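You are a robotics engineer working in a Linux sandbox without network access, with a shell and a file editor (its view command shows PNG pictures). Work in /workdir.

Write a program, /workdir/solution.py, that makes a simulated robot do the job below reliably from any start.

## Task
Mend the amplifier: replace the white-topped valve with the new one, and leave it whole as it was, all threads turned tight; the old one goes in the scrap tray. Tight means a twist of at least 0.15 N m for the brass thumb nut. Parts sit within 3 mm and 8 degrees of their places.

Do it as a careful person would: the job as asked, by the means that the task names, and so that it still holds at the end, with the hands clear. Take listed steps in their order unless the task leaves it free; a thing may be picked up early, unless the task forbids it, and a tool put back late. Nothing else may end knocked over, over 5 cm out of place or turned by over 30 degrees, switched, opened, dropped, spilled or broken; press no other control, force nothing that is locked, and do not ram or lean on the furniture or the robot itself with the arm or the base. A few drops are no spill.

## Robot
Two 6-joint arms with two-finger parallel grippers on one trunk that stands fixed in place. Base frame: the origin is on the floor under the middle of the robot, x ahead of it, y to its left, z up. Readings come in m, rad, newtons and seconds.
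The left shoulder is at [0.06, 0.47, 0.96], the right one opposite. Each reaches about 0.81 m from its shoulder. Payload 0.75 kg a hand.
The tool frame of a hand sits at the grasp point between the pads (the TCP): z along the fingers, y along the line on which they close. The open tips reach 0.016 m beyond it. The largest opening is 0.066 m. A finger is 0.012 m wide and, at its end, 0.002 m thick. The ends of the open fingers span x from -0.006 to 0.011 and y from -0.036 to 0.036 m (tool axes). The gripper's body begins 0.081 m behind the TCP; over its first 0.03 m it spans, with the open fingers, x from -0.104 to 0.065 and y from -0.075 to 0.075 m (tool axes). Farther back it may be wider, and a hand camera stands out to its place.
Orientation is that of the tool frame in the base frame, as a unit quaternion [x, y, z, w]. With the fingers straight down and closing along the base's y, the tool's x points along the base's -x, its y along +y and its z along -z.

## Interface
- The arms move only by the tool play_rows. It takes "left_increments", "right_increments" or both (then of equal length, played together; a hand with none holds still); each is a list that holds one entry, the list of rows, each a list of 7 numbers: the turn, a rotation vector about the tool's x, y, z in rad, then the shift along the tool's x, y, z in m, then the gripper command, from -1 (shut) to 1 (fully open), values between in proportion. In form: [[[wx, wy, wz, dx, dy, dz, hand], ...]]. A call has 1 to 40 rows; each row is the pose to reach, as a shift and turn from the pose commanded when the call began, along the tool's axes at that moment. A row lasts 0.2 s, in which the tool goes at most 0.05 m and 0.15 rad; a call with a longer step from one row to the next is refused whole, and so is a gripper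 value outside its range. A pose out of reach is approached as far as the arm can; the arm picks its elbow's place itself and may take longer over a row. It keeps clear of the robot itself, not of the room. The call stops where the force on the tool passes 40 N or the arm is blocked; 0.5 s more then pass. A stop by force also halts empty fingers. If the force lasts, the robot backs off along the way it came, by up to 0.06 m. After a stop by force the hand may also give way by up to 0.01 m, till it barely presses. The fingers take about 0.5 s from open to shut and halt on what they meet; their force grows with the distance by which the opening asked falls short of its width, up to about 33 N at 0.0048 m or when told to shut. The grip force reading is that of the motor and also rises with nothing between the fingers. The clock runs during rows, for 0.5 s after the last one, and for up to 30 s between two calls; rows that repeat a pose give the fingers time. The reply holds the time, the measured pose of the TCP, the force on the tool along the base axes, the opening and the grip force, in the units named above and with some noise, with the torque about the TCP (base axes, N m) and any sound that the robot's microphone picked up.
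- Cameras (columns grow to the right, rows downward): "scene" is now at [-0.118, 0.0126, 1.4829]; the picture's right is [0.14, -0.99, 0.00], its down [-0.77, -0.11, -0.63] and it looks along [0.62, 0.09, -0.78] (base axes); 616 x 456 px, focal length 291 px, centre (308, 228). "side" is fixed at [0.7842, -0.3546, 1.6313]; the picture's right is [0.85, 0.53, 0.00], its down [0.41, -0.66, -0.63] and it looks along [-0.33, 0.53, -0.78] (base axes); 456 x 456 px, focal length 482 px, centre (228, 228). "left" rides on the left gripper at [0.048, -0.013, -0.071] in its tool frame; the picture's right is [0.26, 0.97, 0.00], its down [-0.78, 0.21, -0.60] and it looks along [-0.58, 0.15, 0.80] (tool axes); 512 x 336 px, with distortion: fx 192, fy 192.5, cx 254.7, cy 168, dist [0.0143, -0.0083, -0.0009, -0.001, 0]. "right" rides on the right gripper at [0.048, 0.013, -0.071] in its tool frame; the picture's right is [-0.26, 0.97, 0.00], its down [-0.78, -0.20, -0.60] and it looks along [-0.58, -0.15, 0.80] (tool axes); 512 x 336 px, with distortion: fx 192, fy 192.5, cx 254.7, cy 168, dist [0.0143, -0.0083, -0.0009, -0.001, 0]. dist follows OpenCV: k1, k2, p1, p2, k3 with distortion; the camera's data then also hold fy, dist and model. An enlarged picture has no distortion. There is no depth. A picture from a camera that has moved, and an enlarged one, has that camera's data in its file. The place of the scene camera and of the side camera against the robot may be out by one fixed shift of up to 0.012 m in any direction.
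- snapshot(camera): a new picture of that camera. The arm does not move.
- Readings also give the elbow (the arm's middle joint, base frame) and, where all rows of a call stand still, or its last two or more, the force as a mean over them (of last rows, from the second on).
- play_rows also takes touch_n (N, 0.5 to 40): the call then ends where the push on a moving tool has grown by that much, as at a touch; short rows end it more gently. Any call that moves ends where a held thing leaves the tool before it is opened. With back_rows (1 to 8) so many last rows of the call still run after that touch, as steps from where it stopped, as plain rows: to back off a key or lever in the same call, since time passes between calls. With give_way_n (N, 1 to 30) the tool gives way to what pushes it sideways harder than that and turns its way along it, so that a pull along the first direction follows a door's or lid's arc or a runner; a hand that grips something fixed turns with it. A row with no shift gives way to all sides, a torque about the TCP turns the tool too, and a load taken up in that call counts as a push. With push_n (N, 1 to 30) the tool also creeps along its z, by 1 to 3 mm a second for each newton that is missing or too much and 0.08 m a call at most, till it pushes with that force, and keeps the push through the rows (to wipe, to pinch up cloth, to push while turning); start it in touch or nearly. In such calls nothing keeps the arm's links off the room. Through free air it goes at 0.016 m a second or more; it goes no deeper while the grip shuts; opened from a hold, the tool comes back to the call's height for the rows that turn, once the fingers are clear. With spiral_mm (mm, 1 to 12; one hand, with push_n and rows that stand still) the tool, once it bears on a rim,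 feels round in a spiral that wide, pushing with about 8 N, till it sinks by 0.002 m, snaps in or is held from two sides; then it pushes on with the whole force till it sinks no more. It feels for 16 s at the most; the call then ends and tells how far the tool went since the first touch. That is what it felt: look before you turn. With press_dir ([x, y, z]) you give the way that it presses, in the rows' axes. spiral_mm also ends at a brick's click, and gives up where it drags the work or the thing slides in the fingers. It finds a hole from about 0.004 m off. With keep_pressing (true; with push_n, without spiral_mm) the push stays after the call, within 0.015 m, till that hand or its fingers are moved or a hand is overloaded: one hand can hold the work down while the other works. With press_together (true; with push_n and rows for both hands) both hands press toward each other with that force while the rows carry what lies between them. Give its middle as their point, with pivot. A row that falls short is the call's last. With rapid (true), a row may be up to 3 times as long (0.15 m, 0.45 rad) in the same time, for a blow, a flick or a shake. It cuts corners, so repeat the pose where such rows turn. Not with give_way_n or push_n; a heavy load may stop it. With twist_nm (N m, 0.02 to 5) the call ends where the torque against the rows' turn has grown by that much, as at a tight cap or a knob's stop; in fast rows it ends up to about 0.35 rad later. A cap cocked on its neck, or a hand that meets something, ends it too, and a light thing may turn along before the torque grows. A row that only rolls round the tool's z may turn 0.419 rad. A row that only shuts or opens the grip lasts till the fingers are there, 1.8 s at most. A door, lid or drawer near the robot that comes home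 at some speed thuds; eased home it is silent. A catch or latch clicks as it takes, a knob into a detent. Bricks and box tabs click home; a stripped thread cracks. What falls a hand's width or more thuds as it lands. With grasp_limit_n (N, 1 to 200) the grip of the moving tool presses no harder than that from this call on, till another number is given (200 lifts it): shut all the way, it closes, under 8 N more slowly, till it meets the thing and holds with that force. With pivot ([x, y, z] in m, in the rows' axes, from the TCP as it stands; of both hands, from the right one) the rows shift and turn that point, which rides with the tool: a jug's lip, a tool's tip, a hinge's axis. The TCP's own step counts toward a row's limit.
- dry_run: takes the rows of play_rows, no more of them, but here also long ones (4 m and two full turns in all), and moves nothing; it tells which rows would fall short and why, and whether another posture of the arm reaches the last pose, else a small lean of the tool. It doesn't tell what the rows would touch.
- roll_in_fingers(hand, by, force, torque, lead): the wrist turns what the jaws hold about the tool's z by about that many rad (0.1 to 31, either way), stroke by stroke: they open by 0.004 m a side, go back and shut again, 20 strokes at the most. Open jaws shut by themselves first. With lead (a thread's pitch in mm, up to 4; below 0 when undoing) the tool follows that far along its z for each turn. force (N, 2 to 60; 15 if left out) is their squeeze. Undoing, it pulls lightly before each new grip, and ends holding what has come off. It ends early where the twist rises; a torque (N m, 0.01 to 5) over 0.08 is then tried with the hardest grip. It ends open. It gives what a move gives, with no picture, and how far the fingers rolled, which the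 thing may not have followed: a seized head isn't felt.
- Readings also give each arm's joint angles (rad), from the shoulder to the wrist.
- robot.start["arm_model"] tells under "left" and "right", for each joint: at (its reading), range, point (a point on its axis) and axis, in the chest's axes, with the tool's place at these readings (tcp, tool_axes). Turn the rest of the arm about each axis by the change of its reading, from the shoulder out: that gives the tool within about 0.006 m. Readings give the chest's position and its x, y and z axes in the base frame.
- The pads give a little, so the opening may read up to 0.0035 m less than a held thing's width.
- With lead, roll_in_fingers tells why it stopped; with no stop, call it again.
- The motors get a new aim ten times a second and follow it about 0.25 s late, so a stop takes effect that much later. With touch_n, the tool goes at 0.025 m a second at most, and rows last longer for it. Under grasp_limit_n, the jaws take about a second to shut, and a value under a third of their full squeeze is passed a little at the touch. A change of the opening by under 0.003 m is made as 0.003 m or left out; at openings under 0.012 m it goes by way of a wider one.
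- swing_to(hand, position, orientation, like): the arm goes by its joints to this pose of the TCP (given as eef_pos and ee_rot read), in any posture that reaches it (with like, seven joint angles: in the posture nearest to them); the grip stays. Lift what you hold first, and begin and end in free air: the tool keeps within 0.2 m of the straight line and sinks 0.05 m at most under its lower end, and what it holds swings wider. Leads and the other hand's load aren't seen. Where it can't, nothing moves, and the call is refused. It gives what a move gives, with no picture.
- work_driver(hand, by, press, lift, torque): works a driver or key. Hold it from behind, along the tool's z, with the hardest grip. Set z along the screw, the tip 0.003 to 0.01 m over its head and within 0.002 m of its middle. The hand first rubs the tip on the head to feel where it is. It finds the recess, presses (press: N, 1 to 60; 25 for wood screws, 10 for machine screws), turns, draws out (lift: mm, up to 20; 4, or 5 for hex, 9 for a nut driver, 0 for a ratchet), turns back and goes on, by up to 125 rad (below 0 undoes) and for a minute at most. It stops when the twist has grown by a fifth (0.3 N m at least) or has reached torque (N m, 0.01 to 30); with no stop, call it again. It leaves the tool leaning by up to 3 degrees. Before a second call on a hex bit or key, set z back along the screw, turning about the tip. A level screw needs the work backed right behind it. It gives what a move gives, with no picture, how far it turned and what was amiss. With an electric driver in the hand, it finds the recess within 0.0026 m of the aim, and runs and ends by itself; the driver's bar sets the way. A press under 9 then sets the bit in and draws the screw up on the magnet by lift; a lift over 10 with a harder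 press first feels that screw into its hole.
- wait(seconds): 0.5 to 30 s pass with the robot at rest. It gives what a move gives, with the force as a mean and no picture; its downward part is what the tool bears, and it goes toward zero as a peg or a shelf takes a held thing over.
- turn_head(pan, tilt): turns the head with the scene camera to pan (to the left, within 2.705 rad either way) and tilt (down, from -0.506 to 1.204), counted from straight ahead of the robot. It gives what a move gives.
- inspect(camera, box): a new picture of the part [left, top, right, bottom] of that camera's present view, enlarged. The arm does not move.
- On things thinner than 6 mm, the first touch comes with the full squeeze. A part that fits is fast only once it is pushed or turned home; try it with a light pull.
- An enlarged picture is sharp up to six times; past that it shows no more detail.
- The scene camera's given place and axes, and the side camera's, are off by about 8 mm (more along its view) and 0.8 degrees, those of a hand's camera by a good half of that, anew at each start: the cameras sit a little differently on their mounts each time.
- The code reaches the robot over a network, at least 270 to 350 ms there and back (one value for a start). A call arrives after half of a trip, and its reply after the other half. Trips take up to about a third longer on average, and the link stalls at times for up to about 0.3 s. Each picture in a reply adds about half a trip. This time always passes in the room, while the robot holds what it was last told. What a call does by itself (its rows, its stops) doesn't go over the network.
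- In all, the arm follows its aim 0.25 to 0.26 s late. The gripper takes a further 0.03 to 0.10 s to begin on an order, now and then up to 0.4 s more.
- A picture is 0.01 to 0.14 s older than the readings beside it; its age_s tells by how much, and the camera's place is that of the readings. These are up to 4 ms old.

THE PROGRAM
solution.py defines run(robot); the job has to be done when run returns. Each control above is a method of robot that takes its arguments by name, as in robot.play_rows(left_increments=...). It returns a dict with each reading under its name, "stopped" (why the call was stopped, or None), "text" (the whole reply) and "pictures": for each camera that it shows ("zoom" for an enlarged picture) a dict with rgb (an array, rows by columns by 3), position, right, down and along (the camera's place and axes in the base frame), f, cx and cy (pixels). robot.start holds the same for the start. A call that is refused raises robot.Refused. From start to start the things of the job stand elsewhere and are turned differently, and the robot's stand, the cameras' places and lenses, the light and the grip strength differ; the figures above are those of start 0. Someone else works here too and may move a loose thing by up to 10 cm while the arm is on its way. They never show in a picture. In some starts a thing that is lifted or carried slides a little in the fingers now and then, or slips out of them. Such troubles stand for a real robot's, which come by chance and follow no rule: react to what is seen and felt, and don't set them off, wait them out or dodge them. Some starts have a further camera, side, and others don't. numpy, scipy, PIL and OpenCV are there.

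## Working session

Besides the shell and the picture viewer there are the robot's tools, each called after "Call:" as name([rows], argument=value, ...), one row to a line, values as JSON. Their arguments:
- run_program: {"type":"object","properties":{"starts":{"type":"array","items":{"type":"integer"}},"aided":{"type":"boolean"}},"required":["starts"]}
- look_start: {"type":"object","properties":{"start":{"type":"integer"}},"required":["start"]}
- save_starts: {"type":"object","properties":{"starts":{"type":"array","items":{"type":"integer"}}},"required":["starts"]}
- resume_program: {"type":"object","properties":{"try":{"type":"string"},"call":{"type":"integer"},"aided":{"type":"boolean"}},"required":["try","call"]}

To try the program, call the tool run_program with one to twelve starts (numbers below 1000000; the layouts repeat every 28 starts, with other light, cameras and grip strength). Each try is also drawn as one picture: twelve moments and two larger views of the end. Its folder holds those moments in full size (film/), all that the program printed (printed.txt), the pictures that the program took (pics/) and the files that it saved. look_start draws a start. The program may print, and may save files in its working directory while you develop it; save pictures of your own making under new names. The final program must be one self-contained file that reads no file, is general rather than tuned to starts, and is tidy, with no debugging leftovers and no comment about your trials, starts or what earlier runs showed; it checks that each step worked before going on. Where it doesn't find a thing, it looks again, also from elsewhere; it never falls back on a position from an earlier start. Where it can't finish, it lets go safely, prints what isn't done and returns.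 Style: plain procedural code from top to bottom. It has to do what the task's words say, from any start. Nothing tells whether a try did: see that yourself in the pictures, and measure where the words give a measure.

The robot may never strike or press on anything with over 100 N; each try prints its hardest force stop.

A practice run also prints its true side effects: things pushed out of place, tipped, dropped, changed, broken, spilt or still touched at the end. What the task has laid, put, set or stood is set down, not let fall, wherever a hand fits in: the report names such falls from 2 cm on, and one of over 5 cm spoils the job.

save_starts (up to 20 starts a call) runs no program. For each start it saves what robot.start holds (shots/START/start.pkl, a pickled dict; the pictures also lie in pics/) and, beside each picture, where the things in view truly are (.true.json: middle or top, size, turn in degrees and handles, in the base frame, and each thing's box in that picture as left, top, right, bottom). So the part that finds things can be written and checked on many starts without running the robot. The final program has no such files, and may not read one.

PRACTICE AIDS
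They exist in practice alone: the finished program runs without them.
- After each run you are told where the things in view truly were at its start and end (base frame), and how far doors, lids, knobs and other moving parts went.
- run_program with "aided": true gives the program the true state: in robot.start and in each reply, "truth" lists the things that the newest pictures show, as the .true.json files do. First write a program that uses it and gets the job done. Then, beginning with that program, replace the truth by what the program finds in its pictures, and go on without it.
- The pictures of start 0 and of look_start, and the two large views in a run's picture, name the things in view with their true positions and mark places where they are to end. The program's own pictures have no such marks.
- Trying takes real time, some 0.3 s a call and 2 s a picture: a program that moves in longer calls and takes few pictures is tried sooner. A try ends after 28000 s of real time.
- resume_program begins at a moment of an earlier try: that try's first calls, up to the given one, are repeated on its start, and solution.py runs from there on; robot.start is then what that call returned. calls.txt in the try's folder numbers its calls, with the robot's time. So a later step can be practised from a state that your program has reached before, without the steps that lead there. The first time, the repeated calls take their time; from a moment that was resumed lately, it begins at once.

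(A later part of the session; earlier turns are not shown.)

```bash
cd /workdir && ls && wc -l src/*.py && cat src/a_base.py
```

```text
amp_ba.pkl
ampviews.pkl
ana.py
ba.py
ba2.py
build.py
dev.py
devlib.py
e1.py
e10.py
e11.py
e2.py
e3.py
e4.py
e5.py
e6.py
e7.py
e8.py
e9.py
ed.py
eng.py
exp.py
kv.py
lay.pkl
lg.sh
lib0.py
lib1.py
mont.py
mounts.pkl
pics
plot.py
runs
shots
show.py
solution.py
src
src_old
start0
t1.py
t10.py
t11.py
t12.py
t13.py
t14.py
t15.py
t16.py
t17.py
t18.py
t19.py
t2.py
t20.py
t21.py
t22.py
t23.py
t3.py
t4.py
t5.py
t6.py
t7.py
t8.py
t9.py
v
valve_ba.pkl
  249 src/a_base.py
  180 src/b_vision.py
  425 src/c_motion.py
  214 src/d_things.py
  244 src/e_nuts.py
  245 src/f_valves.py
   96 src/g_run.py
 1653 total
"""Replaces the white-topped valve of the amplifier.

The left hand works on the amplifier; the right hand serves the scrap tray and fetches the new valve.
Things are located by fitting outlines of simple shape models to the hand cameras' pictures. Every look
at the amplifier also refines an estimate of the arms' joint errors, so all poses below are true ones.
Poses are 4x4 matrices, lengths are in metres.
"""
import cv2
import numpy as np
from scipy.spatial import ConvexHull
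from scipy.spatial.transform import Rotation

inv, norm = np.linalg.inv, np.linalg.norm
UP = np.array([0.0, 0.0, 1.0])
DOWN = np.diag([-1.0, 1.0, -1.0])
JOINTS = [0, 1, 3, 4, 5, 6]
HOME_JOINTS = (0.8, 0.0, 1.8, 0.0, 1.3, 0.0)
STIFFNESS = np.array([100, 220, 220, 30, 40, 10])
USUAL_SAG = np.array([0, -0.006, -0.002, -0.003, 0, 0])
ROLL_LIMIT = 2.85
WRIST_REACH = 0.57
TRAVEL_HEIGHT = 1.0
FINGER_TIP = 0.016
ROLLING_LEAN = np.radians(5.5)
SHORT_STROKE = np.radians(48)
TOP_GRIP_LEAN = np.radians(10)
CONVINCING = 0.66
WHITE = 0.55
ATTEMPTS = 3

# Heights over the bench top, and places along the bar, in the amplifier's frame (x back, y along the bar).
BENCH_HEIGHT = 0.78
BOARD_TOP = 0.012
CHASSIS_TOP = 0.062
VALVE_SEAT = 0.055
SOCKET_TOP = 0.0663
BAR_TOP = 0.152
STUD_Y = 0.085
SOCKET_Y = 0.032

BAR_THICKNESS = 0.008
NUT_HEIGHT = 0.014
VALVE_LENGTH = 0.094
VALVE_RADIUS = 0.015
TRAY_DEPTH = 0.026
THREAD = 0.006
PITCH = 0.001
TIGHTENING_TORQUE = 0.3
LIGHT_GRIP, FIRM_GRIP, FULL_GRIP = 8, 20, 200

# Colour changes from the outside to the inside of an outline.
RED, YELLOW, BLUE, GREEN = (1, -1, 0), (1, 1, -2), (0, -1, 1), (-1, 1, 0)
ANY, DULL, BRIGHT, DARK = (0, 0, 0), (0, -1, 0), (1, 1, 1), (-1, -1, -1)

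world = {}


class Trouble(Exception):
    """A step that could not be done."""


# ---------------------------------------------------------------- geometry

def rotation(vector):
    return Rotation.from_rotvec(vector).as_matrix()


def rotation_vector(matrix):
    return Rotation.from_matrix(matrix).as_rotvec()


def frame(position=(0, 0, 0), axes=np.eye(3)):
    pose = np.eye(4)
    pose[:3, :3], pose[:3, 3] = axes, position
    return pose


def spin(angle):
    return frame(axes=rotation(UP * angle))


def apply(pose, points):
    return np.asarray(points, float) @ pose[:3, :3].T + pose[:3, 3]


def raised(pose, height):
    return frame(UP * height) @ pose


def turned_about(pose, vector, centre):
    axes = rotation(vector)
    return frame(centre - axes @ centre, axes) @ pose


def difference(goal, pose):
    """The shift and the turn that take pose to goal."""
    return np.r_[goal[:3, 3] - pose[:3, 3], rotation_vector(goal[:3, :3] @ pose[:3, :3].T)]


def between(start, goal, share):
    step = difference(goal, start) * share
    return frame(start[:3, 3] + step[:3], rotation(step[3:]) @ start[:3, :3])


def unit(vector):
    return np.asarray(vector, float) / max(norm(vector), 1e-12)


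def tilt_between(a, b):
    """The smallest turn that takes direction a to direction b."""
    return unit(np.cross(a, b)) * np.arctan2(norm(np.cross(a, b)), np.dot(a, b))


def backed(pose, distance):
    """A tool pose, drawn back along its fingers."""
    return pose @ frame((0, 0, -distance))


def squared(pose, across):
    """The pose of a round thing, spun about its own z until its y is as near as can be to across."""
    return pose @ spin(heading(across @ pose[:3, :3]) - np.pi / 2)


def heading(direction):
    return np.arctan2(direction[1], direction[0])


def wrap(angle):
    return (angle + np.pi) % (2 * np.pi) - np.pi


def on_amplifier(x=0.0, y=0.0, z=0.0):
    return world["amplifier"] @ frame((x, y, z))


# ---------------------------------------------------------------- shape models

def part(points, cue=ANY, solid=True, weight=1.0, above=-np.inf):
    """A convex piece of a model. Solid pieces hide others; weight 0 leaves its own outline unused."""
    points = np.array(points, float)
    return {"points": points, "cue": unit(cue), "weight": weight, "above": above,
            "faces": np.unique(ConvexHull(points).equations.round(6), axis=0) if solid else None}


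def lathe(profile, x=0.0, y=0.0):
    angles = np.arange(40) * 2 * np.pi / 40
    return np.vstack([np.c_[x + r * np.cos(angles), y + r * np.sin(angles), np.full(40, z)] for r, z in profile])


def slab(xs, ys, zs, radius=0.0):
    (x0, x1), (y0, y1) = sorted(xs), sorted(ys)
    corners = [(x1 - radius, y1 - radius), (x0 + radius, y1 - radius),
               (x0 + radius, y0 + radius), (x1 - radius, y0 + radius)]
    arc = np.linspace(0, np.pi / 2, 6 if radius else 1)
    return np.array([(x + radius * np.cos(a + k * np.pi / 2), y + radius * np.sin(a + k * np.pi / 2), z)
                     for z in zs for k, (x, y) in enumerate(corners) for a in arc])


def placed(pose, model):
    """The model's pieces, carried into the frame in which pose is given."""
    return [dict(p, points=apply(pose, p["points"]), faces=None if p["faces"] is None else p["faces"] @ inv(pose))
            for p in model]


def screens(model):
    return [dict(p, weight=0) for p in model if p["faces"] is not None]


def marks(model, cues):
    """The model with other colour changes to look for; None leaves a piece's outline out."""
    return [dict(p, cue=unit(cue or ANY), weight=float(cue is not None)) for p, cue in zip(model, cues)]


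def finger_tips(opening):
    sections = [((-0.0013, 0.0086), (0.0, 0.0018), FINGER_TIP), ((-0.0154, 0.0166), (0.0038, 0.0194), -0.024)]
    return [part([(x, side * (opening / 2 + y), z) for xs, ys, z in sections for x in xs for y in ys],
                 DARK, above=-0.023) for side in (-1, 1)]


def whole_fingers(opening):
    sections = [((-0.0015, 0.009), (0.0, 0.002), FINGER_TIP), ((-0.028, 0.03), (0.005, 0.05), -0.055)]
    return [part([(x, side * (opening / 2 + y), z) for xs, ys, z in sections for x in xs for y in ys], weight=0)
            for side in (-1, 1)]


def hand_points(opening):
    """Points over the fingers' outsides, the gripper's body and the wrist, in the tool's frame."""
    fingers = [(0.0035 + x * (0.005 + 0.28 * back), side * (opening / 2 + 0.002 + 0.44 * back), FINGER_TIP - back)
               for back in np.arange(0, 0.1, 0.01) for x in (-1, 0, 1) for side in (-1, 1)]
    body = np.mgrid[-0.104:0.065:12j, -0.075:0.075:11j, -0.081:-0.12:2j].reshape(3, -1).T
    return np.vstack([fingers, body, lathe([(0.02, -0.065)], 0.048)[::4], lathe([(0.06, -0.16), (0.06, -0.2)])[::3]])


# The origins of nut, bar and tray lie in the middle of their tops, a valve's at the end of its spigot.
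NUT = [part(lathe([(0.01205, 0)]), solid=False, weight=2),
       part(lathe([(0.00336, 0)]), solid=False, weight=2),
       part(lathe([(0.0121, 0), (0.0121, -0.0101)]), YELLOW, weight=0.2)]
BAR = [part(slab((-0.019, 0.019), (-0.098, 0.098), (-BAR_THICKNESS, 0), 0.006), RED),
       *(part(lathe([(0.0133, 0)], 0, y), GREEN, solid=False) for y in (-SOCKET_Y, SOCKET_Y))]
VALVE_ENDS = [part(lathe([(0.0156, 0.0134), (0.0156, 0.0281)]), weight=2),
              part(lathe([(0.01425, 0.0703), (0.01425, 0.0825), (0.0135, 0.086), (0.0125, 0.0885), (0.0099, 0.091),
                          (0.005, 0.0931), (0.001, 0.0938)])),
              part(lathe([(0.002, 0.0012), (0.0036, 0.003), (0.0036, 0.0134)]), weight=0.3)]
OLD_VALVE = VALVE_ENDS + [part(lathe([(0.0141, 0.0281), (0.0141, 0.0703)]), weight=0.2)]
NEW_VALVE = VALVE_ENDS + [*(part(lathe([(0.01226, z - 0.0005), (0.01226, z + 0.0005)]), BRIGHT) for z in (0.0341, 0.0659)),
                          part(lathe([(0.0078, 0.0341), (0.0078, 0.0659)]), weight=0.3)]
TRAY = [part(slab((-0.065, 0.065), (-0.0375, 0.0375), [0], 0.008), solid=False),
        part(slab((-0.0624, 0.0624), (-0.0349, 0.0349), [0], 0.006), solid=False, weight=0.5),
        part(slab((-0.065, 0.065), (-0.0375, 0.0375), (-0.03, 0), 0.008), YELLOW, solid=False)]
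DECK = [part(slab((-0.035, 0.115), (-0.1252, 0.1252), [CHASSIS_TOP]), solid=False),
        *(part(lathe([(0.017, CHASSIS_TOP), (0.0181, SOCKET_TOP)], 0, y), BRIGHT) for y in (-SOCKET_Y, SOCKET_Y))]
HOLES = [part(lathe([(0.0044, SOCKET_TOP)]), DARK, solid=False),
         *(part(lathe([(0.0016, SOCKET_TOP)], x, y), DARK, solid=False) for x, y, _ in lathe([(0.0089, 0)])[::5])]
BACK_ROW = [part(lathe([(0.0138, 0.1097)], 0.0848), BRIGHT, solid=False, weight=0.5),
            part(lathe([(0.0138, 0.109), (0.0138, CHASSIS_TOP)], 0.0848), weight=0),
            *(part(slab((0.065, 0.095), ys, [0.1214]), solid=False, weight=0.5) for ys in ((-0.1, -0.04), (0.04, 0.11))),
            *(part(slab((0.055, 0.105), ys, (CHASSIS_TOP, 0.12)), weight=0) for ys in ((-0.1, -0.04), (0.04, 0.11)))]
POSTS = [part(lathe(profile, 0, y), solid=len(profile) > 1, weight=weight) for y in (-STUD_Y, STUD_Y)
         for profile, weight in (([(0.005, CHASSIS_TOP), (0.005, BAR_TOP - BAR_THICKNESS)], 1),
                                 ([(0.003, BAR_TOP - BAR_THICKNESS), (0.003, 0.1575), (0.002, 0.1588)], 1),
                                 ([(0.0019, 0.159)], 1))]

# Boxes that the hands keep out of, as lowest and highest corners in the amplifier's frame.
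KEEP_OUT = [((-1, -1, -1), (1, 1, -0.003)),                     # the bench
            ((-0.08, -0.28, -1), (0.14, 0.26, BOARD_TOP - 0.003)),
            ((0.063, -0.237, -1), (0.107, -0.193, 0.026)),      # the board's valve stand
            ((-0.05, -0.1, -1), (0.0, 0.1, 0.045)),             # the knobs
            ((-0.035, -0.125, -1), (0.115, 0.125, CHASSIS_TOP - 0.003)),
            ((0.055, -0.11, -1), (0.105, 0.11, 0.122)),         # the transformers
            ((-0.016, -0.09, -1), (0.016, 0.09, 0.16)),         # the valves and posts
            ((0.15, -0.17, -1), (1, 1, 0.1)),                   # whatever stands behind the board
            ((-0.06, 0.285, -1), (1, 1, 0.27))]                 # or to its left


def amplifier_model():
    """The amplifier with the parts that are on it now."""
    model = DECK + BACK_ROW + POSTS
    for side in (-1, 1):
        if side in world["valves"]:
            model += placed(frame((0, side * SOCKET_Y, VALVE_SEAT)), marks(OLD_VALVE, [ANY, ANY, None, None]))
        else:
            model += placed(frame((0, side * SOCKET_Y, 0)), HOLES)
    if world["bar on"]:
        model += placed(frame((0, 0, BAR_TOP)), BAR)
    for side in world["nuts"]:
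        model += placed(frame((0, side * STUD_Y, BAR_TOP + NUT_HEIGHT)), NUT)
    return model
```

```bash
cd /workdir && cat src/b_vision.py
```

```text
# ---------------------------------------------------------------- fitting models to pictures

def project(camera, points):
    local = apply(inv(camera["pose"]), points)
    return local[..., :2] / np.maximum(local[..., 2:], 1e-3) * camera["f"] + camera["centre"]


def sample(image, pixels):
    pixels = pixels.astype(np.float32)
    return cv2.remap(image, pixels[..., 0], pixels[..., 1], cv2.INTER_LINEAR, borderMode=cv2.BORDER_REPLICATE)


def hidden(camera, points, pieces):
    """Which of the points lie behind one of the solid pieces."""
    eye = camera["pose"][:3, 3]
    rays = points - eye
    last = 1 - 0.002 / norm(rays, axis=1)
    result = np.zeros(len(points), bool)
    for faces in (p["faces"] for p in pieces if p["faces"] is not None):
        rate = rays @ faces[:, :3].T
        crossing = (0.0007 - faces[:, 3] - faces[:, :3] @ eye) / np.where(np.abs(rate) < 1e-12, 1e-12, rate)
        enter = np.where(rate < 0, crossing, 0).max(axis=1).clip(0)
        result |= enter < np.minimum(np.where(rate >= 0, crossing, 1).min(axis=1), last)
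    return result


def outline(camera, pose, model, step=4.0):
    """Visible outline points of a model: world places, outward normals in the picture, cues and weights."""
    height, width = camera["image"].shape[:2]
    pieces, rows = placed(pose, model), [np.zeros((0, 9))]
    for piece in pieces:
        corners = piece["points"]
        depth = apply(inv(camera["pose"]), corners)[:, 2]
        if not piece["weight"] or depth.min() < 0.004:
            continue
        pixels = project(camera, corners)
        hull = cv2.convexHull(pixels.astype(np.float32), returnPoints=False)[:, 0]
        sides = pixels[np.roll(hull, -1)] - pixels[hull]
        lengths = norm(sides, axis=1) + 1e-9
        run_up = np.r_[0, np.cumsum(lengths)]
        stations = np.arange(step / 2, run_up[-1], step)
        k = np.searchsorted(run_up, stations) - 1
        a, b, share = hull[k], np.roll(hull, -1)[k], (stations - run_up[k]) / lengths[k]
        share = share * depth[a] / (share * depth[a] + (1 - share) * depth[b])
        points = corners[a] + (corners[b] - corners[a]) * share[:, None]
        spots = project(camera, points)
        keep = (spots > 3).all(axis=1) & (spots < (width - 4, height - 4)).all(axis=1)
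        keep &= apply(inv(pose), points)[:, 2] > piece["above"]
        keep[keep] = ~hidden(camera, points[keep], [p for p in pieces if p is not piece] + camera["screens"])
        normals = np.c_[sides[k, 1], -sides[k, 0]] / lengths[k, None]
        rows.append(np.c_[points, normals, np.tile(np.r_[piece["cue"], piece["weight"]], (len(k), 1))][keep])
    rows = np.vstack(rows)
    return rows[:, :3], rows[:, 3:5], rows[:, 5:8], rows[:, 8]


def contrast(change, cues):
    return np.where(cues.any(axis=1)[:, None], np.einsum("nsc,nc->ns", change, cues), norm(change, axis=2))


def find_edges(camera, pixels, normals, cues, reach):
    """For each outline point, how far along its normal the picture's edge lies, and how clear it is."""
    steps = np.arange(-reach - 1.5, reach + 1.6, 0.5)
    along = np.c_[-normals[:, 1], normals[:, 0]]
    profile = sum(sample(camera["image"], (pixels + k * along)[:, None] + steps[:, None] * normals[:, None])
                  for k in (-1.2, 0, 1.2)) / 3
    edge = contrast(profile[:, :-4] - profile[:, 4:], cues)
    before, middle, after, steps = edge[:, :-2], edge[:, 1:-1], edge[:, 2:], steps[3:-3]
    peaks = (middle >= before) & (middle > after)
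    best = (peaks * np.sqrt(middle.clip(0)) * np.exp(-0.5 * (steps / reach) ** 2)).argmax(axis=1)
    a, b, c, found = (values[np.arange(len(best)), best] for values in (before, middle, after, peaks))
    offset = steps[best] + 0.25 * np.clip((a - c) / np.minimum(a - 2 * b + c, -1e-6), -1, 1)
    return offset, np.clip((b - 3) / 15, 0, 1) * found


def fit(camera, pose, model, spread, about=(0, 0, 0)):
    """Moves a model onto a picture's edges, held to its first pose by spread (for shifts, for turns).

    Returns the pose and the share of the outline that lies on an edge.
    """
    first, prior = pose, np.diag(np.repeat(spread, 3) ** -2.0)
    for reach in (10, 7, 5, 3, 2, 2):
        points, normals, cues, weights = outline(camera, pose, model)
        if len(points) < 24:
            return first, 0.0
        local, pixels = apply(inv(pose), points), project(camera, points)
        offset, clarity = find_edges(camera, pixels, normals, cues, reach)
        targets = pixels + offset[:, None] * normals
        for tolerance in np.maximum(0.5, reach * 0.5 * 0.7 ** np.arange(5)):
            points, centre = apply(pose, local), apply(pose, about)
            seen = apply(inv(camera["pose"]), points)
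            error = ((targets - project(camera, points)) * normals).sum(axis=1)
            slope = np.c_[normals, -(normals * seen[:, :2]).sum(axis=1) / seen[:, 2]] * camera["f"] / seen[:, 2:]
            slope = slope @ camera["pose"][:3, :3].T
            jacobian = np.c_[slope, np.cross(points - centre, slope)]
            trusted = jacobian.T * clarity * weights / (1 + (error / tolerance) ** 2) ** 2
            pull = prior @ difference(first @ frame(about), pose @ frame(about))
            step = np.linalg.solve(prior + trusted @ jacobian, pull + trusted @ error)
            pose = frame(step[:3]) @ turned_about(pose, step[3:], centre)
    return pose, np.average(clarity * (np.abs(error) < 1), weights=np.minimum(weights, 1))


def slide(camera, pose, model, reach):
    """Shifts a model across the picture, by about reach at most, to where it fits best; returns pose and score."""
    points, normals, cues, weights = outline(camera, pose, model, 6.0)
    if len(points) < 16:
        return pose, 0.0
    scale = camera["f"] / np.median(apply(inv(camera["pose"]), points)[:, 2])
    step = max(2.0, reach * scale / 20)
    image = cv2.GaussianBlur(camera["image"], (0, 0), 0.75 * step)
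    shifts = step * np.mgrid[-20:21, -20:21].reshape(2, -1).T
    inside, outside = (sample(image, (project(camera, points) + way * step * normals)[:, None] + shifts) for way in (-1, 1))
    edges = np.tanh(contrast(inside - outside, cues) / np.where(cues.any(axis=1), 30, 60)[:, None])
    scores = weights @ edges / weights.sum()
    return frame(camera["pose"][:3, :2] @ shifts[scores.argmax()] / scale) @ pose, scores.max()


def overhead(camera, centre, size, pixel):
    """The picture, redrawn as if the camera looked straight down, for a level square around centre."""
    count, eye = int(size / pixel), camera["pose"][:3, 3]
    plane = centre + (np.mgrid[:count, :count].T - count // 2) * pixel @ DOWN[:2]
    pixels = project(camera, plane)
    valid = (pixels > 1).all(axis=2) & (pixels < np.array(camera["image"].shape[1::-1]) - 2).all(axis=2)
    valid[valid] = ~hidden(camera, plane[valid], camera["screens"])
    return {"image": sample(camera["image"], pixels), "pose": frame(eye, DOWN), "f": (eye - centre)[2] / pixel,
            "centre": count // 2 + DOWN[:2] @ (eye - centre) / pixel, "screens": [], "valid": valid, "plane": plane}


def edge_field(top, cue):
    """Edge directions as complex numbers. With no cue their angles are doubled, so that both senses agree."""
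    down, across = np.gradient(cv2.GaussianBlur(top["image"], (0, 0), 1.2), axis=(0, 1))
    slope = (across + 1j * down) * cv2.erode(top["valid"].astype(np.uint8), np.ones((7, 7), np.uint8))[..., None]
    if cue.any():
        return slope @ cue / (np.abs(slope @ cue) + 3)
    return (slope ** 2).sum(axis=2) / ((np.abs(slope) ** 2).sum(axis=2) + 12)


def candidates(camera, model, postures, centre, size, count=4, pixel=0.0012):
    """The likeliest poses of a thing that lies, in one of the postures, within a square around centre."""
    top = overhead(camera, np.asarray(centre, float), size, pixel)
    fields = {tuple(p["cue"]): np.fft.fft2(edge_field(top, p["cue"])) for p in model if p["weight"]}
    shape, scores = top["valid"].shape, []
    for posture in postures:
        points, normals, cues, weights = outline(top, frame(centre) @ posture, model, 1.5)
        columns, rows = (np.round(project(top, points)).astype(int) - shape[0] // 2).T
        inward, spectrum = -normals @ (1, 1j), 0
        for cue, field in fields.items():
            kernel = np.zeros(shape, complex)
            np.add.at(kernel, (rows, columns), (cues == cue).all(axis=1) * weights * inward ** (1 if any(cue) else 2))
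            spectrum = spectrum + field * np.fft.fft2(kernel).conj()
        scores.append(np.fft.ifft2(spectrum).real / weights.sum())
    best, which, found = np.max(scores, axis=0), np.argmax(scores, axis=0), []
    for _ in range(count):
        spot = np.unravel_index(best.argmax(), shape)
        if best[spot] > 0.15:
            found.append(frame(top["plane"][spot]) @ postures[which[spot]])
            log('candidate', np.round(best[spot], 2), top["plane"][spot])  #DEV
            DEV['scores'] = DEV.get('scores', []) + [round(float(best[spot]), 2)]  #DEV
        best[norm(top["plane"] - top["plane"][spot], axis=2) < 0.02] = 0
    return found


def settle(camera, thing, guess, spread):
    """Fits a thing near guess. While that is not convincing, other distances, slants and turns are tried."""
    model = thing["model"]
    best = fit(camera, guess, model, spread, thing["middle"])
    for round_, reach in enumerate((0.01, 0.025, 0.01, 0.01)):
        if best[1] > 0.85 or (round_ > 1 and best[1] < 0.45):
            break
        start = best[0] if round_ > 1 else guess
        middle = apply(start, thing["middle"])
        sight_line = middle - camera["pose"][:3, 3]
        hinge = unit(np.cross(start[:3, 2], sight_line))
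        guesses = [frame(sight_line * stretch) @ turned_about(start, hinge * slant + unit(sight_line) * turn, middle)
                   for stretch in np.array([-0.12, 0, 0.12]) / max(round_, 1) for slant in thing["slants"]
                   for turn in np.array(thing["turns"] if round_ else [0]) / max(round_, 1)]
        guesses = sorted((slide(camera, pose, model, reach) for pose in guesses), key=lambda g: -g[1])
        fits = [fit(camera, pose, model, spread, thing["middle"]) for pose, _ in guesses[:6]]
        best = max([best] + fits, key=lambda f: f[1])
    show([camera], best[0], model, best[1])  #DEV
    return best
```

```bash
cd /workdir && cat src/c_motion.py
```

```text
# ---------------------------------------------------------------- the arms

def kinematics(arm, joints):
    """The tool pose that the robot reads at these joint angles, and its Jacobian."""
    pose, axes, points = world["chest"], [], []
    for angle, (at, axis, point) in zip(joints, arm["joints"]):
        axes.append(pose[:3, :3] @ axis)
        points.append(apply(pose, point))
        pose = pose @ turned_about(np.eye(4), axis * (angle - at), point)
    pose = pose @ arm["tool"]
    return pose, np.c_[np.cross(axes, pose[:3, 3] - np.array(points)), axes].T


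def joints_for(arm, pose, joints):
    """The joint angles, near the given ones, that come nearest to a pose."""
    for _ in range(80):
        reached, jacobian = kinematics(arm, joints)
        error = difference(pose, reached)
        if norm(error) < 1e-5:
            break
        step = np.linalg.solve(jacobian.T @ jacobian + (1e-6 + 0.05 * norm(error[:3])) * np.eye(6), jacobian.T @ error)
        joints = joints + step * min(1, 0.3 / np.abs(step).max())
    return joints


def reading(arm, name):
    return world["reply"][f"{arm['name']}_{name}"]


def read_pose(arm):
    return frame(reading(arm, "eef_pos"), Rotation.from_quat(reading(arm, "ee_rot")).as_matrix())


def read_joints(arm):
    return joints_for(arm, read_pose(arm), np.array(reading(arm, "joint angles"))[JOINTS])


def true_pose(arm, joints=None):
    error = world["errors"][arm["errors"]]
    return frame(error[6:]) @ kinematics(arm, (read_joints(arm) if joints is None else joints) + error[:6])[0]


def true_joints_for(arm, pose, joints):
    error = world["errors"][arm["errors"]]
    joints = joints_for(arm, frame(-error[6:]) @ pose, joints + error[:6]) - error[:6]
    if norm(difference(pose, true_pose(arm, joints))) > 0.001:
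        raise Trouble(f"a pose is out of the {arm['name']} arm's reach")
    return joints


def picture_pose(picture):
    axes = np.array([picture["right"], picture["down"], picture["along"]]).T
    return frame(picture["position"], Rotation.from_matrix(axes).as_matrix())


def set_up(robot):
    """Reads the arms' build. The errors are the amplifier's place and turn, then 6 joints and a shift an arm."""
    start = robot.start
    world.update({"robot": robot, "reply": start, "errors": np.zeros(22), "doubt": np.zeros((22, 22)),
                  "chest": frame(start["chest position"]), "valves": {-1, 1}, "nuts": {-1, 1}, "bar on": True,
                  "amplifier": None, "heard": ""})
    for name, errors in (("left", slice(4, 13)), ("right", slice(13, 22))):
        model = start["arm_model"][name]
        arm = world[name] = {
            "name": name, "errors": errors, "grip": 1.0, "thing": None, "held": None,
            "joints": [(model["at"][j], unit(model["axis"][j]), np.array(model["point"][j])) for j in JOINTS],
            "ranges": np.array(model["range"])[JOINTS], "shoulder": apply(world["chest"], model["point"][1]),
            "tool": frame(model["tcp"], Rotation.from_matrix(np.array(model["tool_axes"]).T).as_matrix()),
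            "sag": USUAL_SAG, "new here": True}
        arm["roll sense"] = np.sign(arm["joints"][5][1] @ arm["tool"][:3, 2])
        arm["given mount"] = arm["mount"] = inv(read_pose(arm)) @ picture_pose(start["pictures"][name])
        arm["aim"], jacobian = kinematics(arm, read_joints(arm))
        at_tip = np.c_[jacobian[:3], np.eye(3)] / 0.005
        spread = np.array([0.025, 0.01, 0.01, 0.05, 0.035, 0.04, 0.004, 0.004, 0.003])
        world["doubt"][errors, errors] = inv(np.diag(spread ** -2) + at_tip.T @ at_tip)


def play(arm, aims, **options):
    """Plays commanded poses as rows; returns why the call was cut short, or None."""
    rows, last = [], np.zeros(3)
    for aim in aims:
        step = inv(arm["aim"]) @ aim
        turn = rotation_vector(step[:3, :3])
        last = min((turn + unit(turn) * 2 * np.pi * k for k in (-1, 0, 1)), key=lambda v: norm(v - last))
        rows.append([float(value) for value in (*last, *step[:3, 3], arm["grip"])])
    reply = world["reply"] = world["robot"].play_rows(**{arm["name"] + "_increments": [rows]}, **options)
    stop = reply["stopped"] or ("out of reach" if "out of reach" in reply["text"] else None)
    arm["aim"] = read_pose(arm) if stop else aims[-1]
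    world["heard"] += str(reply.get("heard", ""))
    said(arm, stop)  #DEV
    thing = arm["thing"]
    if thing and reading(arm, "width") < thing["width"] - 0.008:
        lose(arm)
        raise Trouble(f"the {thing['name']} slipped out of the fingers")
    return stop


def lose(arm):
    arm["thing"].update(pose=true_pose(arm) @ arm["held"], lost=True)
    arm["thing"] = None


def slack(arm):
    """How far each joint's command has to lead it, beyond its sag, before friction lets it move."""
    pose = read_pose(arm)
    radius = norm((apply(pose, (0, 0, -0.1)) - arm["shoulder"])[:2])
    return np.array([0.0025, 0.017 + (radius - 0.39) * 0.035, 0.007, 0.002, 0.003, 0.003])


def follow(arm, path, free=True):
    """Leads the joints along a path. In free air, what is left over at its end tells how the joints sag."""
    lead, band, aims = joints_for(arm, arm["aim"], path[0]) - path[0], slack(arm), [arm["aim"]]
    travel = np.abs(path[-1] - path[0])
    least = np.where(travel > 0.0015, np.minimum(0.0015, 0.3 * travel / len(path)), 0.0015)
    for before, after in zip(path, path[1:]):
        way = np.sign(after - before) * (np.abs(after - before) > least)
        lead = np.where(way != 0, arm["sag"] + way * band, np.clip(lead, arm["sag"] - band / 2, arm["sag"] + band / 2))
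        last, aim = aims[-1], kinematics(arm, after + lead)[0]
        step = difference(aim, last)
        count = int(max(norm(step[:3]) / 0.048, norm(step[3:]) / 0.145)) + 1
        aims += [between(last, aim, (k + 1) / count) for k in range(count)]
    aims = aims[1:] + aims[-1:]
    for first in range(0, len(aims), 40):
        stop = play(arm, aims[first:first + 40])
        if stop:
            return stop
    if free:
        joints = read_joints(arm)
        lead = joints_for(arm, arm["aim"], joints) - joints
        moved = (joints - path[0]) * way > 0.003
        sag = np.where(moved, arm["sag"] + 0.7 * (lead - way * band - arm["sag"]),
                       np.clip(arm["sag"], lead - band, lead + band))
        arm["sag"] = np.clip(sag, USUAL_SAG - 0.018, USUAL_SAG + 0.018)
    return None


def route(arm, goal, stride=0.04, joints=None):
    """Joint angles along the straight way to a pose; the wrist rolls the way round that its range allows."""
    path = [read_joints(arm) if joints is None else joints]
    start = true_pose(arm, path[0])
    tilt = tilt_between(start[:3, 2], goal[:3, 2])
    unrolled = frame(goal[:3, 3], rotation(tilt) @ start[:3, :3])
    count = int(max(norm(goal[:3, 3] - start[:3, 3]) / stride, norm(tilt) / 0.12)) + 1
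    for k in range(count):
        path.append(true_joints_for(arm, between(start, unrolled, (k + 1) / count), path[-1]))
    path = np.array(path)
    roll_left = rotation_vector(unrolled[:3, :3].T @ goal[:3, :3])[2]
    path[:, 5] = np.linspace(path[0, 5], wrap(path[-1, 5] + arm["roll sense"] * roll_left), len(path))
    if ((path[1:] < arm["ranges"][:, 0] + 0.03) | (path[1:] > arm["ranges"][:, 1] - 0.03)).any():
        raise Trouble(f"a pose is beyond the {arm['name']} arm's joints")
    return path


def move(arm, goal, stride=0.04, within=None, height_within=0.0015):
    """Goes to a pose through free air; with within, it is corrected until it is that near sideways."""
    for _ in range(3):
        stop = follow(arm, route(arm, goal, stride))
        if not stop:
            break
    else:
        raise Trouble(f"the {arm['name']} arm was stopped: {stop}")
    for _ in range(6 if within else 0):
        error = difference(goal, true_pose(arm))
        if norm(error[:2]) < within and abs(error[2]) < height_within and norm(error[3:]) < 0.02:
            break
        joints, care = read_joints(arm), np.diag([1, 1, 1, 0.05, 0.05, 0.05])
        system = np.vstack([care @ kinematics(arm, joints)[1], np.diag([0.01, 0.03, 0.08, 0.03, 0.01, 0.003])])
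        follow(arm, [joints, joints + np.linalg.lstsq(system, np.r_[care @ error, np.zeros(6)], rcond=None)[0]])
    if within: log('move', _, np.round(difference(goal, true_pose(arm)) * 1e3, 1))  #DEV


def nudge(arm, shift, stride=0.004):
    """Shifts a hand that may be touching something, and returns how far it got along that way."""
    start = true_pose(arm)
    follow(arm, route(arm, frame(shift) @ start, stride), free=False)
    return difference(true_pose(arm), start)[:3] @ unit(shift)


def within_reach(arm, pose):
    """The pose, drawn toward the shoulder as far as the arm's reach demands."""
    wrist = apply(pose, (0, 0, -0.2)) - arm["shoulder"]
    excess = max(norm(wrist[:2]) - np.sqrt(WRIST_REACH ** 2 - wrist[2] ** 2), 0)
    return frame(-excess * unit(wrist * (1, 1, 0))) @ pose


def travel(arm, goal):
    """Goes up, across and down to a pose."""
    start, height = true_pose(arm), TRAVEL_HEIGHT
    if arm["thing"]:
        height += max(arm["held"][2, 3] - 0.04, 0)
    if norm((goal - start)[:2, 3]) > 0.03 or norm(difference(goal, start)[3:]) > 0.3:
        for pose in (start, goal):
            if pose[2, 3] < height - 0.01:
                move(arm, within_reach(arm, raised(pose, height - pose[2, 3])))
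    move(arm, goal)


def stand_by(arm):
    """Takes a hand up and to its own side, out of the other's way."""
    pose = reaching(arm, arm["shoulder"] * (1, 0.65, 1) + (0.24, 0, 0.14), 0)
    if norm(difference(pose, true_pose(arm))) > 0.06:
        travel(arm, pose)


def crowding(arm, pose, opening):
    """How deep the hand, with a margin round it, would reach into what stands on the bench."""
    points = apply(pose, hand_points(opening))
    boxes = [(world["amplifier"], box) for box in KEEP_OUT]
    if not world["tray"]["lost"] and arm["thing"] is not world["old valve"]:
        boxes.append((world["tray"]["pose"], ((-0.065, -0.0375, -0.03), (0.065, 0.0375, 0))))
    margin = np.clip(0.002 + 0.15 * (apply(pose, (0, 0, FINGER_TIP)) - points) @ pose[:3, 2], 0, 0.014)
    depths = []
    for place, (low, high) in boxes:
        local = apply(inv(place), points)
        depths.append((np.minimum(local - low, high - local).min(axis=1) + margin).max().clip(0))
    return sum(depths)


def choose(arm, options, opening):
    """The best of some (cost, tool pose) options that the arm reaches, counting stretch and crowding against them."""
    ranked = []
    for cost, pose in options:
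        stretch = norm(apply(pose, (0, 0, -0.2)) - arm["shoulder"]) - WRIST_REACH
        if stretch < 0.015:
            ranked.append((cost + 30 * max(stretch, 0) + 200 * crowding(arm, pose, opening), pose))
    home = true_joints_for(arm, reaching(arm, arm["shoulder"] * (1, 0.4, 1) + (0.25, 0, 0)), np.array(HOME_JOINTS))
    for cost, pose in sorted(ranked, key=lambda option: option[0])[:40]:
        try:
            if abs(route(arm, pose, 0.1, home)[-1, 5]) < 2.93:
                log('chose', np.round(cost, 2), 'lean', np.round(np.degrees(np.arccos(-pose[2, 2]))), 'crowding', np.round(crowding(arm, pose, opening), 4))  #DEV
                return pose
        except Trouble:
            continue
    raise Trouble(f"the {arm['name']} arm finds no way to get there")


def advance(arm, shift, give=0.003):
    """Advances in short steps until something holds the hand back; returns whether that happened."""
    path, least = route(arm, frame(shift) @ true_pose(arm), 0.0025), 0.002
    for before, after in zip(path, path[1:]):
        stop = follow(arm, [before, after], free=False)
        lag = difference(true_pose(arm, after), true_pose(arm))[:3] @ unit(shift)
        DEV.setdefault('lags', []).append(round(lag * 1e3, 1))  #DEV
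        least = min(least, lag)
        if stop or lag > least + give:
            log('   lags', *DEV.pop('lags'), reading(arm, 'force'))  #DEV
            return True
    log('   lags (no touch)', *DEV.pop('lags'))  #DEV
    return False


def holding(arm, point, yaw):
    """The tool pose that has the held thing upright at a point, with the hand at that yaw."""
    tool = inv(arm["held"])
    return frame(point) @ spin(yaw + np.pi / 2 - heading(tool[:3, 1])) @ tool


def relaxed_aim(arm):
    return kinematics(arm, read_joints(arm) + arm["sag"])[0]


def press(arm, force):
    """Presses straight down for a moment, by leading each joint as far as its stiffness needs for that force."""
    joints = read_joints(arm)
    lead = -force * kinematics(arm, joints)[1][2] / STIFFNESS
    play(arm, [kinematics(arm, joints + arm["sag"] + share * lead)[0] for share in (0.3, 0.65, 1, 1)])
    log('pressed', force, reading(arm, 'force'), world['heard'])  #DEV
    play(arm, [between(arm["aim"], relaxed_aim(arm), share) for share in (0.35, 0.7, 1)])


def open_hand(arm, opening):
    arm["grip"], arm["thing"] = float(np.clip(opening / 0.033 - 1, -1, 1)), None
    play(arm, [relaxed_aim(arm)] * 3)


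def shut_hand(arm, force):
    """Shuts the fingers and returns how far apart they stay."""
    arm["grip"] = -1.0
    play(arm, [relaxed_aim(arm)] * 5, grasp_limit_n=force)
    return reading(arm, "width")


def roll(arm, angle, step=0.4, **options):
    """Rolls the wrist about the tool's z, which is clockwise seen from above."""
    count = int(abs(angle) / step) + 1
    return play(arm, [arm["aim"] @ spin(angle * min(k + 1, count) / count) for k in range(count + 1)], **options)


def roll_to(arm, joint_angle, **options):
    return roll(arm, arm["roll sense"] * (joint_angle - joints_for(arm, arm["aim"], read_joints(arm))[5]), **options)


def outward(arm, point):
    return unit((point - arm["shoulder"]) * (1, 1, 0))


def reaching(arm, point, yaw, distance=0.0):
    """The tool that far short of a point, fingers down and leaning outward as far as the arm's reach demands.

    At yaw 0 the camera is on the robot's side.
    """
    point = np.asarray(point, float)
    for lean in np.radians(np.arange(61)):
        axes = rotation(np.cross(outward(arm, point), UP) * lean) @ rotation(UP * yaw) @ DOWN
        if norm(point - (0.2 + distance) * axes[:, 2] - arm["shoulder"]) <= WRIST_REACH:
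            break
    return backed(frame(point, axes), distance)


# ---------------------------------------------------------------- looking with the hands

def photograph(arm, target=None, width=300):
    """A picture from a hand's camera: the whole view, or a part of that width around a point."""
    box = [0, 0, 512, 336]
    if target is not None:
        whole = {"pose": true_pose(arm) @ arm["mount"], "f": 192.0, "centre": np.array([256, 168])}
        half = np.array([width, width * 336 / 512]) / 2
        middle = np.clip(project(whole, np.asarray(target, float)), half, (512, 336) - half)
        box = [int(value) for value in (*(middle - half), *(middle + half))]
    picture = world["robot"].inspect(camera=arm["name"], box=box)
    truth(picture)  #DEV
    picture = picture["pictures"]["zoom"]
    joints = joints_for(arm, picture_pose(picture) @ inv(arm["given mount"]), read_joints(arm))
    tool = true_pose(arm, joints)
    return {"image": picture["rgb"].astype(np.float32), "pose": tool @ arm["mount"], "f": picture["f"],
            "centre": np.array([picture["cx"], picture["cy"]]), "joints": joints, "tool": tool,
            "screens": placed(tool, whole_fingers(reading(arm, "width")))}


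def look_at(arm, point, distance, turn=0.0):
    """Points the hand just short of a point, which its camera then sees between the fingers."""
    yaw, aside = heading(outward(arm, point)) + turn, frame((0.22 * distance, 0, 0))
    options = [(abs(extra), reaching(arm, point, yaw + extra, distance) @ aside) for extra in np.arange(-1.5, 1.6, 0.5)]
    travel(arm, choose(arm, options, 0.066))


def calibrate_camera(arm):
    """Finds how the camera sits on the hand from its view of the open fingers, against changing backgrounds."""
    brightest, model = 0, finger_tips(reading(arm, "width"))
    for turn in (0, -0.7, -0.7, -0.7, 2.8, 0.7):
        if turn:
            roll(arm, turn)
        camera = photograph(arm, apply(true_pose(arm), (0, 0.003, 0)), 280)
        brightest = np.maximum(brightest, camera["image"])
        camera.update(image=brightest, pose=arm["given mount"], screens=[])
        guesses = [slide(camera, frame(camera["pose"][:3, 2] * depth), model, 0.01)
                   for depth in np.arange(-0.018, 0.0181, 0.003)]
        pose, quality = fit(camera, max(guesses, key=lambda g: g[1])[0], model, (0.005, 0.006))
        log('fingers', arm['name'], quality, pose[:3, 3] * 1e3, np.degrees(rotation_vector(pose[:3, :3])))  #DEV
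        if quality > 0.95 or (turn == 0.7 and quality > 0.7):
            arm["mount"] = inv(pose) @ arm["given mount"]
            return
    raise Trouble(f"the {arm['name']} camera does not show its fingers clearly")


def correct_errors(arm, camera, seen):
    """One Kalman step on the amplifier's place and the arm's errors, from where the arm saw the amplifier."""
    tool, amplifier, errors, doubt = camera["tool"], world["amplifier"], world["errors"], world["doubt"]
    effect = np.zeros((6, 22))
    effect[:3, :3] = -np.eye(3)
    effect[:, 3] = -np.r_[np.cross(UP, tool[:3, 3] - amplifier[:3, 3]), UP]
    effect[:, arm["errors"]] = np.c_[kinematics(arm, camera["joints"])[1], np.eye(6)[:, :3]]
    doubt[arm["errors"], arm["errors"]] += np.diag([0.002] * 6 + [0.0006] * 3) ** 2
    noise = np.diag([0.0002] * 3 + [0.003] * 3) ** 2
    gain = doubt @ effect.T @ inv(effect @ doubt @ effect.T + noise)
    surprise = difference(amplifier @ inv(seen) @ tool, tool)
    log('surprise', np.round(surprise[:3] * 1e3, 1), np.round(np.degrees(surprise[3:]), 2))  #DEV
    step = gain @ surprise
    errors += step
    doubt -= gain @ effect @ doubt
    world["amplifier"] = frame(step[:3]) @ amplifier @ spin(step[3])
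    camera_shift = true_pose(arm, camera["joints"]) @ inv(tool)
    camera.update(tool=camera_shift @ tool, pose=camera_shift @ camera["pose"],
                  screens=placed(camera_shift, camera["screens"]))


def sight_amplifier(arm, camera, reach=0.01):
    """Corrects the arm's errors from a picture of the amplifier; returns whether that showed it well enough."""
    model, middle = amplifier_model(), apply(inv(world["amplifier"]), camera["tool"][:3, 3])
    if arm["thing"]:
        camera["screens"] += screens(placed(camera["tool"] @ arm["held"], arm["thing"]["model"]))
    keep(camera, 'amp', state=(set(world['valves']), set(world['nuts']), world['bar on']))  #DEV
    guesses = (world["amplifier"], slide(camera, world["amplifier"], model, reach)[0])
    pose, quality = max((fit(camera, guess, model, (0.01, 0.06), middle) for guess in guesses), key=lambda f: f[1])
    show([camera], pose, model, quality)  #DEV
    log('amp', np.round(quality, 2))  #DEV
    if quality > 0.72:
        correct_errors(arm, camera, pose)
    return quality > 0.72


def spot_amplifier(camera, point):
    """Searches a picture for the red bar and the chassis around a point; returns the amplifier's pose or None."""
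    postures, fits = [spin(angle) for angle in np.radians(np.arange(-60, 61, 4))], [(None, 0.72)]
    for model, height in ((BAR, BAR_TOP), (placed(frame(-CHASSIS_TOP * UP), DECK), CHASSIS_TOP)):
        for guess in candidates(camera, model, postures, np.r_[point[:2], BENCH_HEIGHT + height], 0.6, 2, 0.002):
            thing = {"model": amplifier_model(), "middle": (0, 0, height), "slants": [0], "turns": [0]}
            fits.append(settle(camera, thing, raised(guess, -height), (0.02, 0.08)))
            log('spot amp', np.round(fits[-1][1], 2))  #DEV
            if fits[-1][1] > 0.85:
                return fits[-1][0]
    return max(fits, key=lambda f: f[1])[0]


def find_amplifier(arm):
    """Looks for the amplifier from one place after another, beginning where it was last seen."""
    points = [(x, y, BENCH_HEIGHT + 0.1) for x, y in ((0.42, 0.12), (0.5, 0.16), (0.34, 0.05), (0.45, 0.28), (0.42, -0.04))]
    if world["amplifier"] is not None:
        points.insert(0, on_amplifier(0.02, 0, 0.1)[:3, 3])
    for point in points:
        yaw = heading(outward(arm, point)) / 2
        travel(arm, within_reach(arm, reaching(arm, point, yaw, 0.24) @ frame((0.04, 0, 0))))
        camera = photograph(arm)
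        keep(camera, 'findamp')  #DEV
        pose = spot_amplifier(camera, point)
        if pose is None:
            continue
        if world["amplifier"] is None or not arm["new here"]:
            world["amplifier"] = turned_about(pose, tilt_between(pose[:3, 2], UP), camera["tool"][:3, 3])
            world["doubt"][:4], world["doubt"][:, :4] = 0, 0
            world["doubt"][:4, :4] = np.diag([0.03, 0.03, 0.03, 0.2]) ** 2
        correct_errors(arm, camera, pose)
        arm["new here"] = False
        return
    raise Trouble("the amplifier was not found")
```

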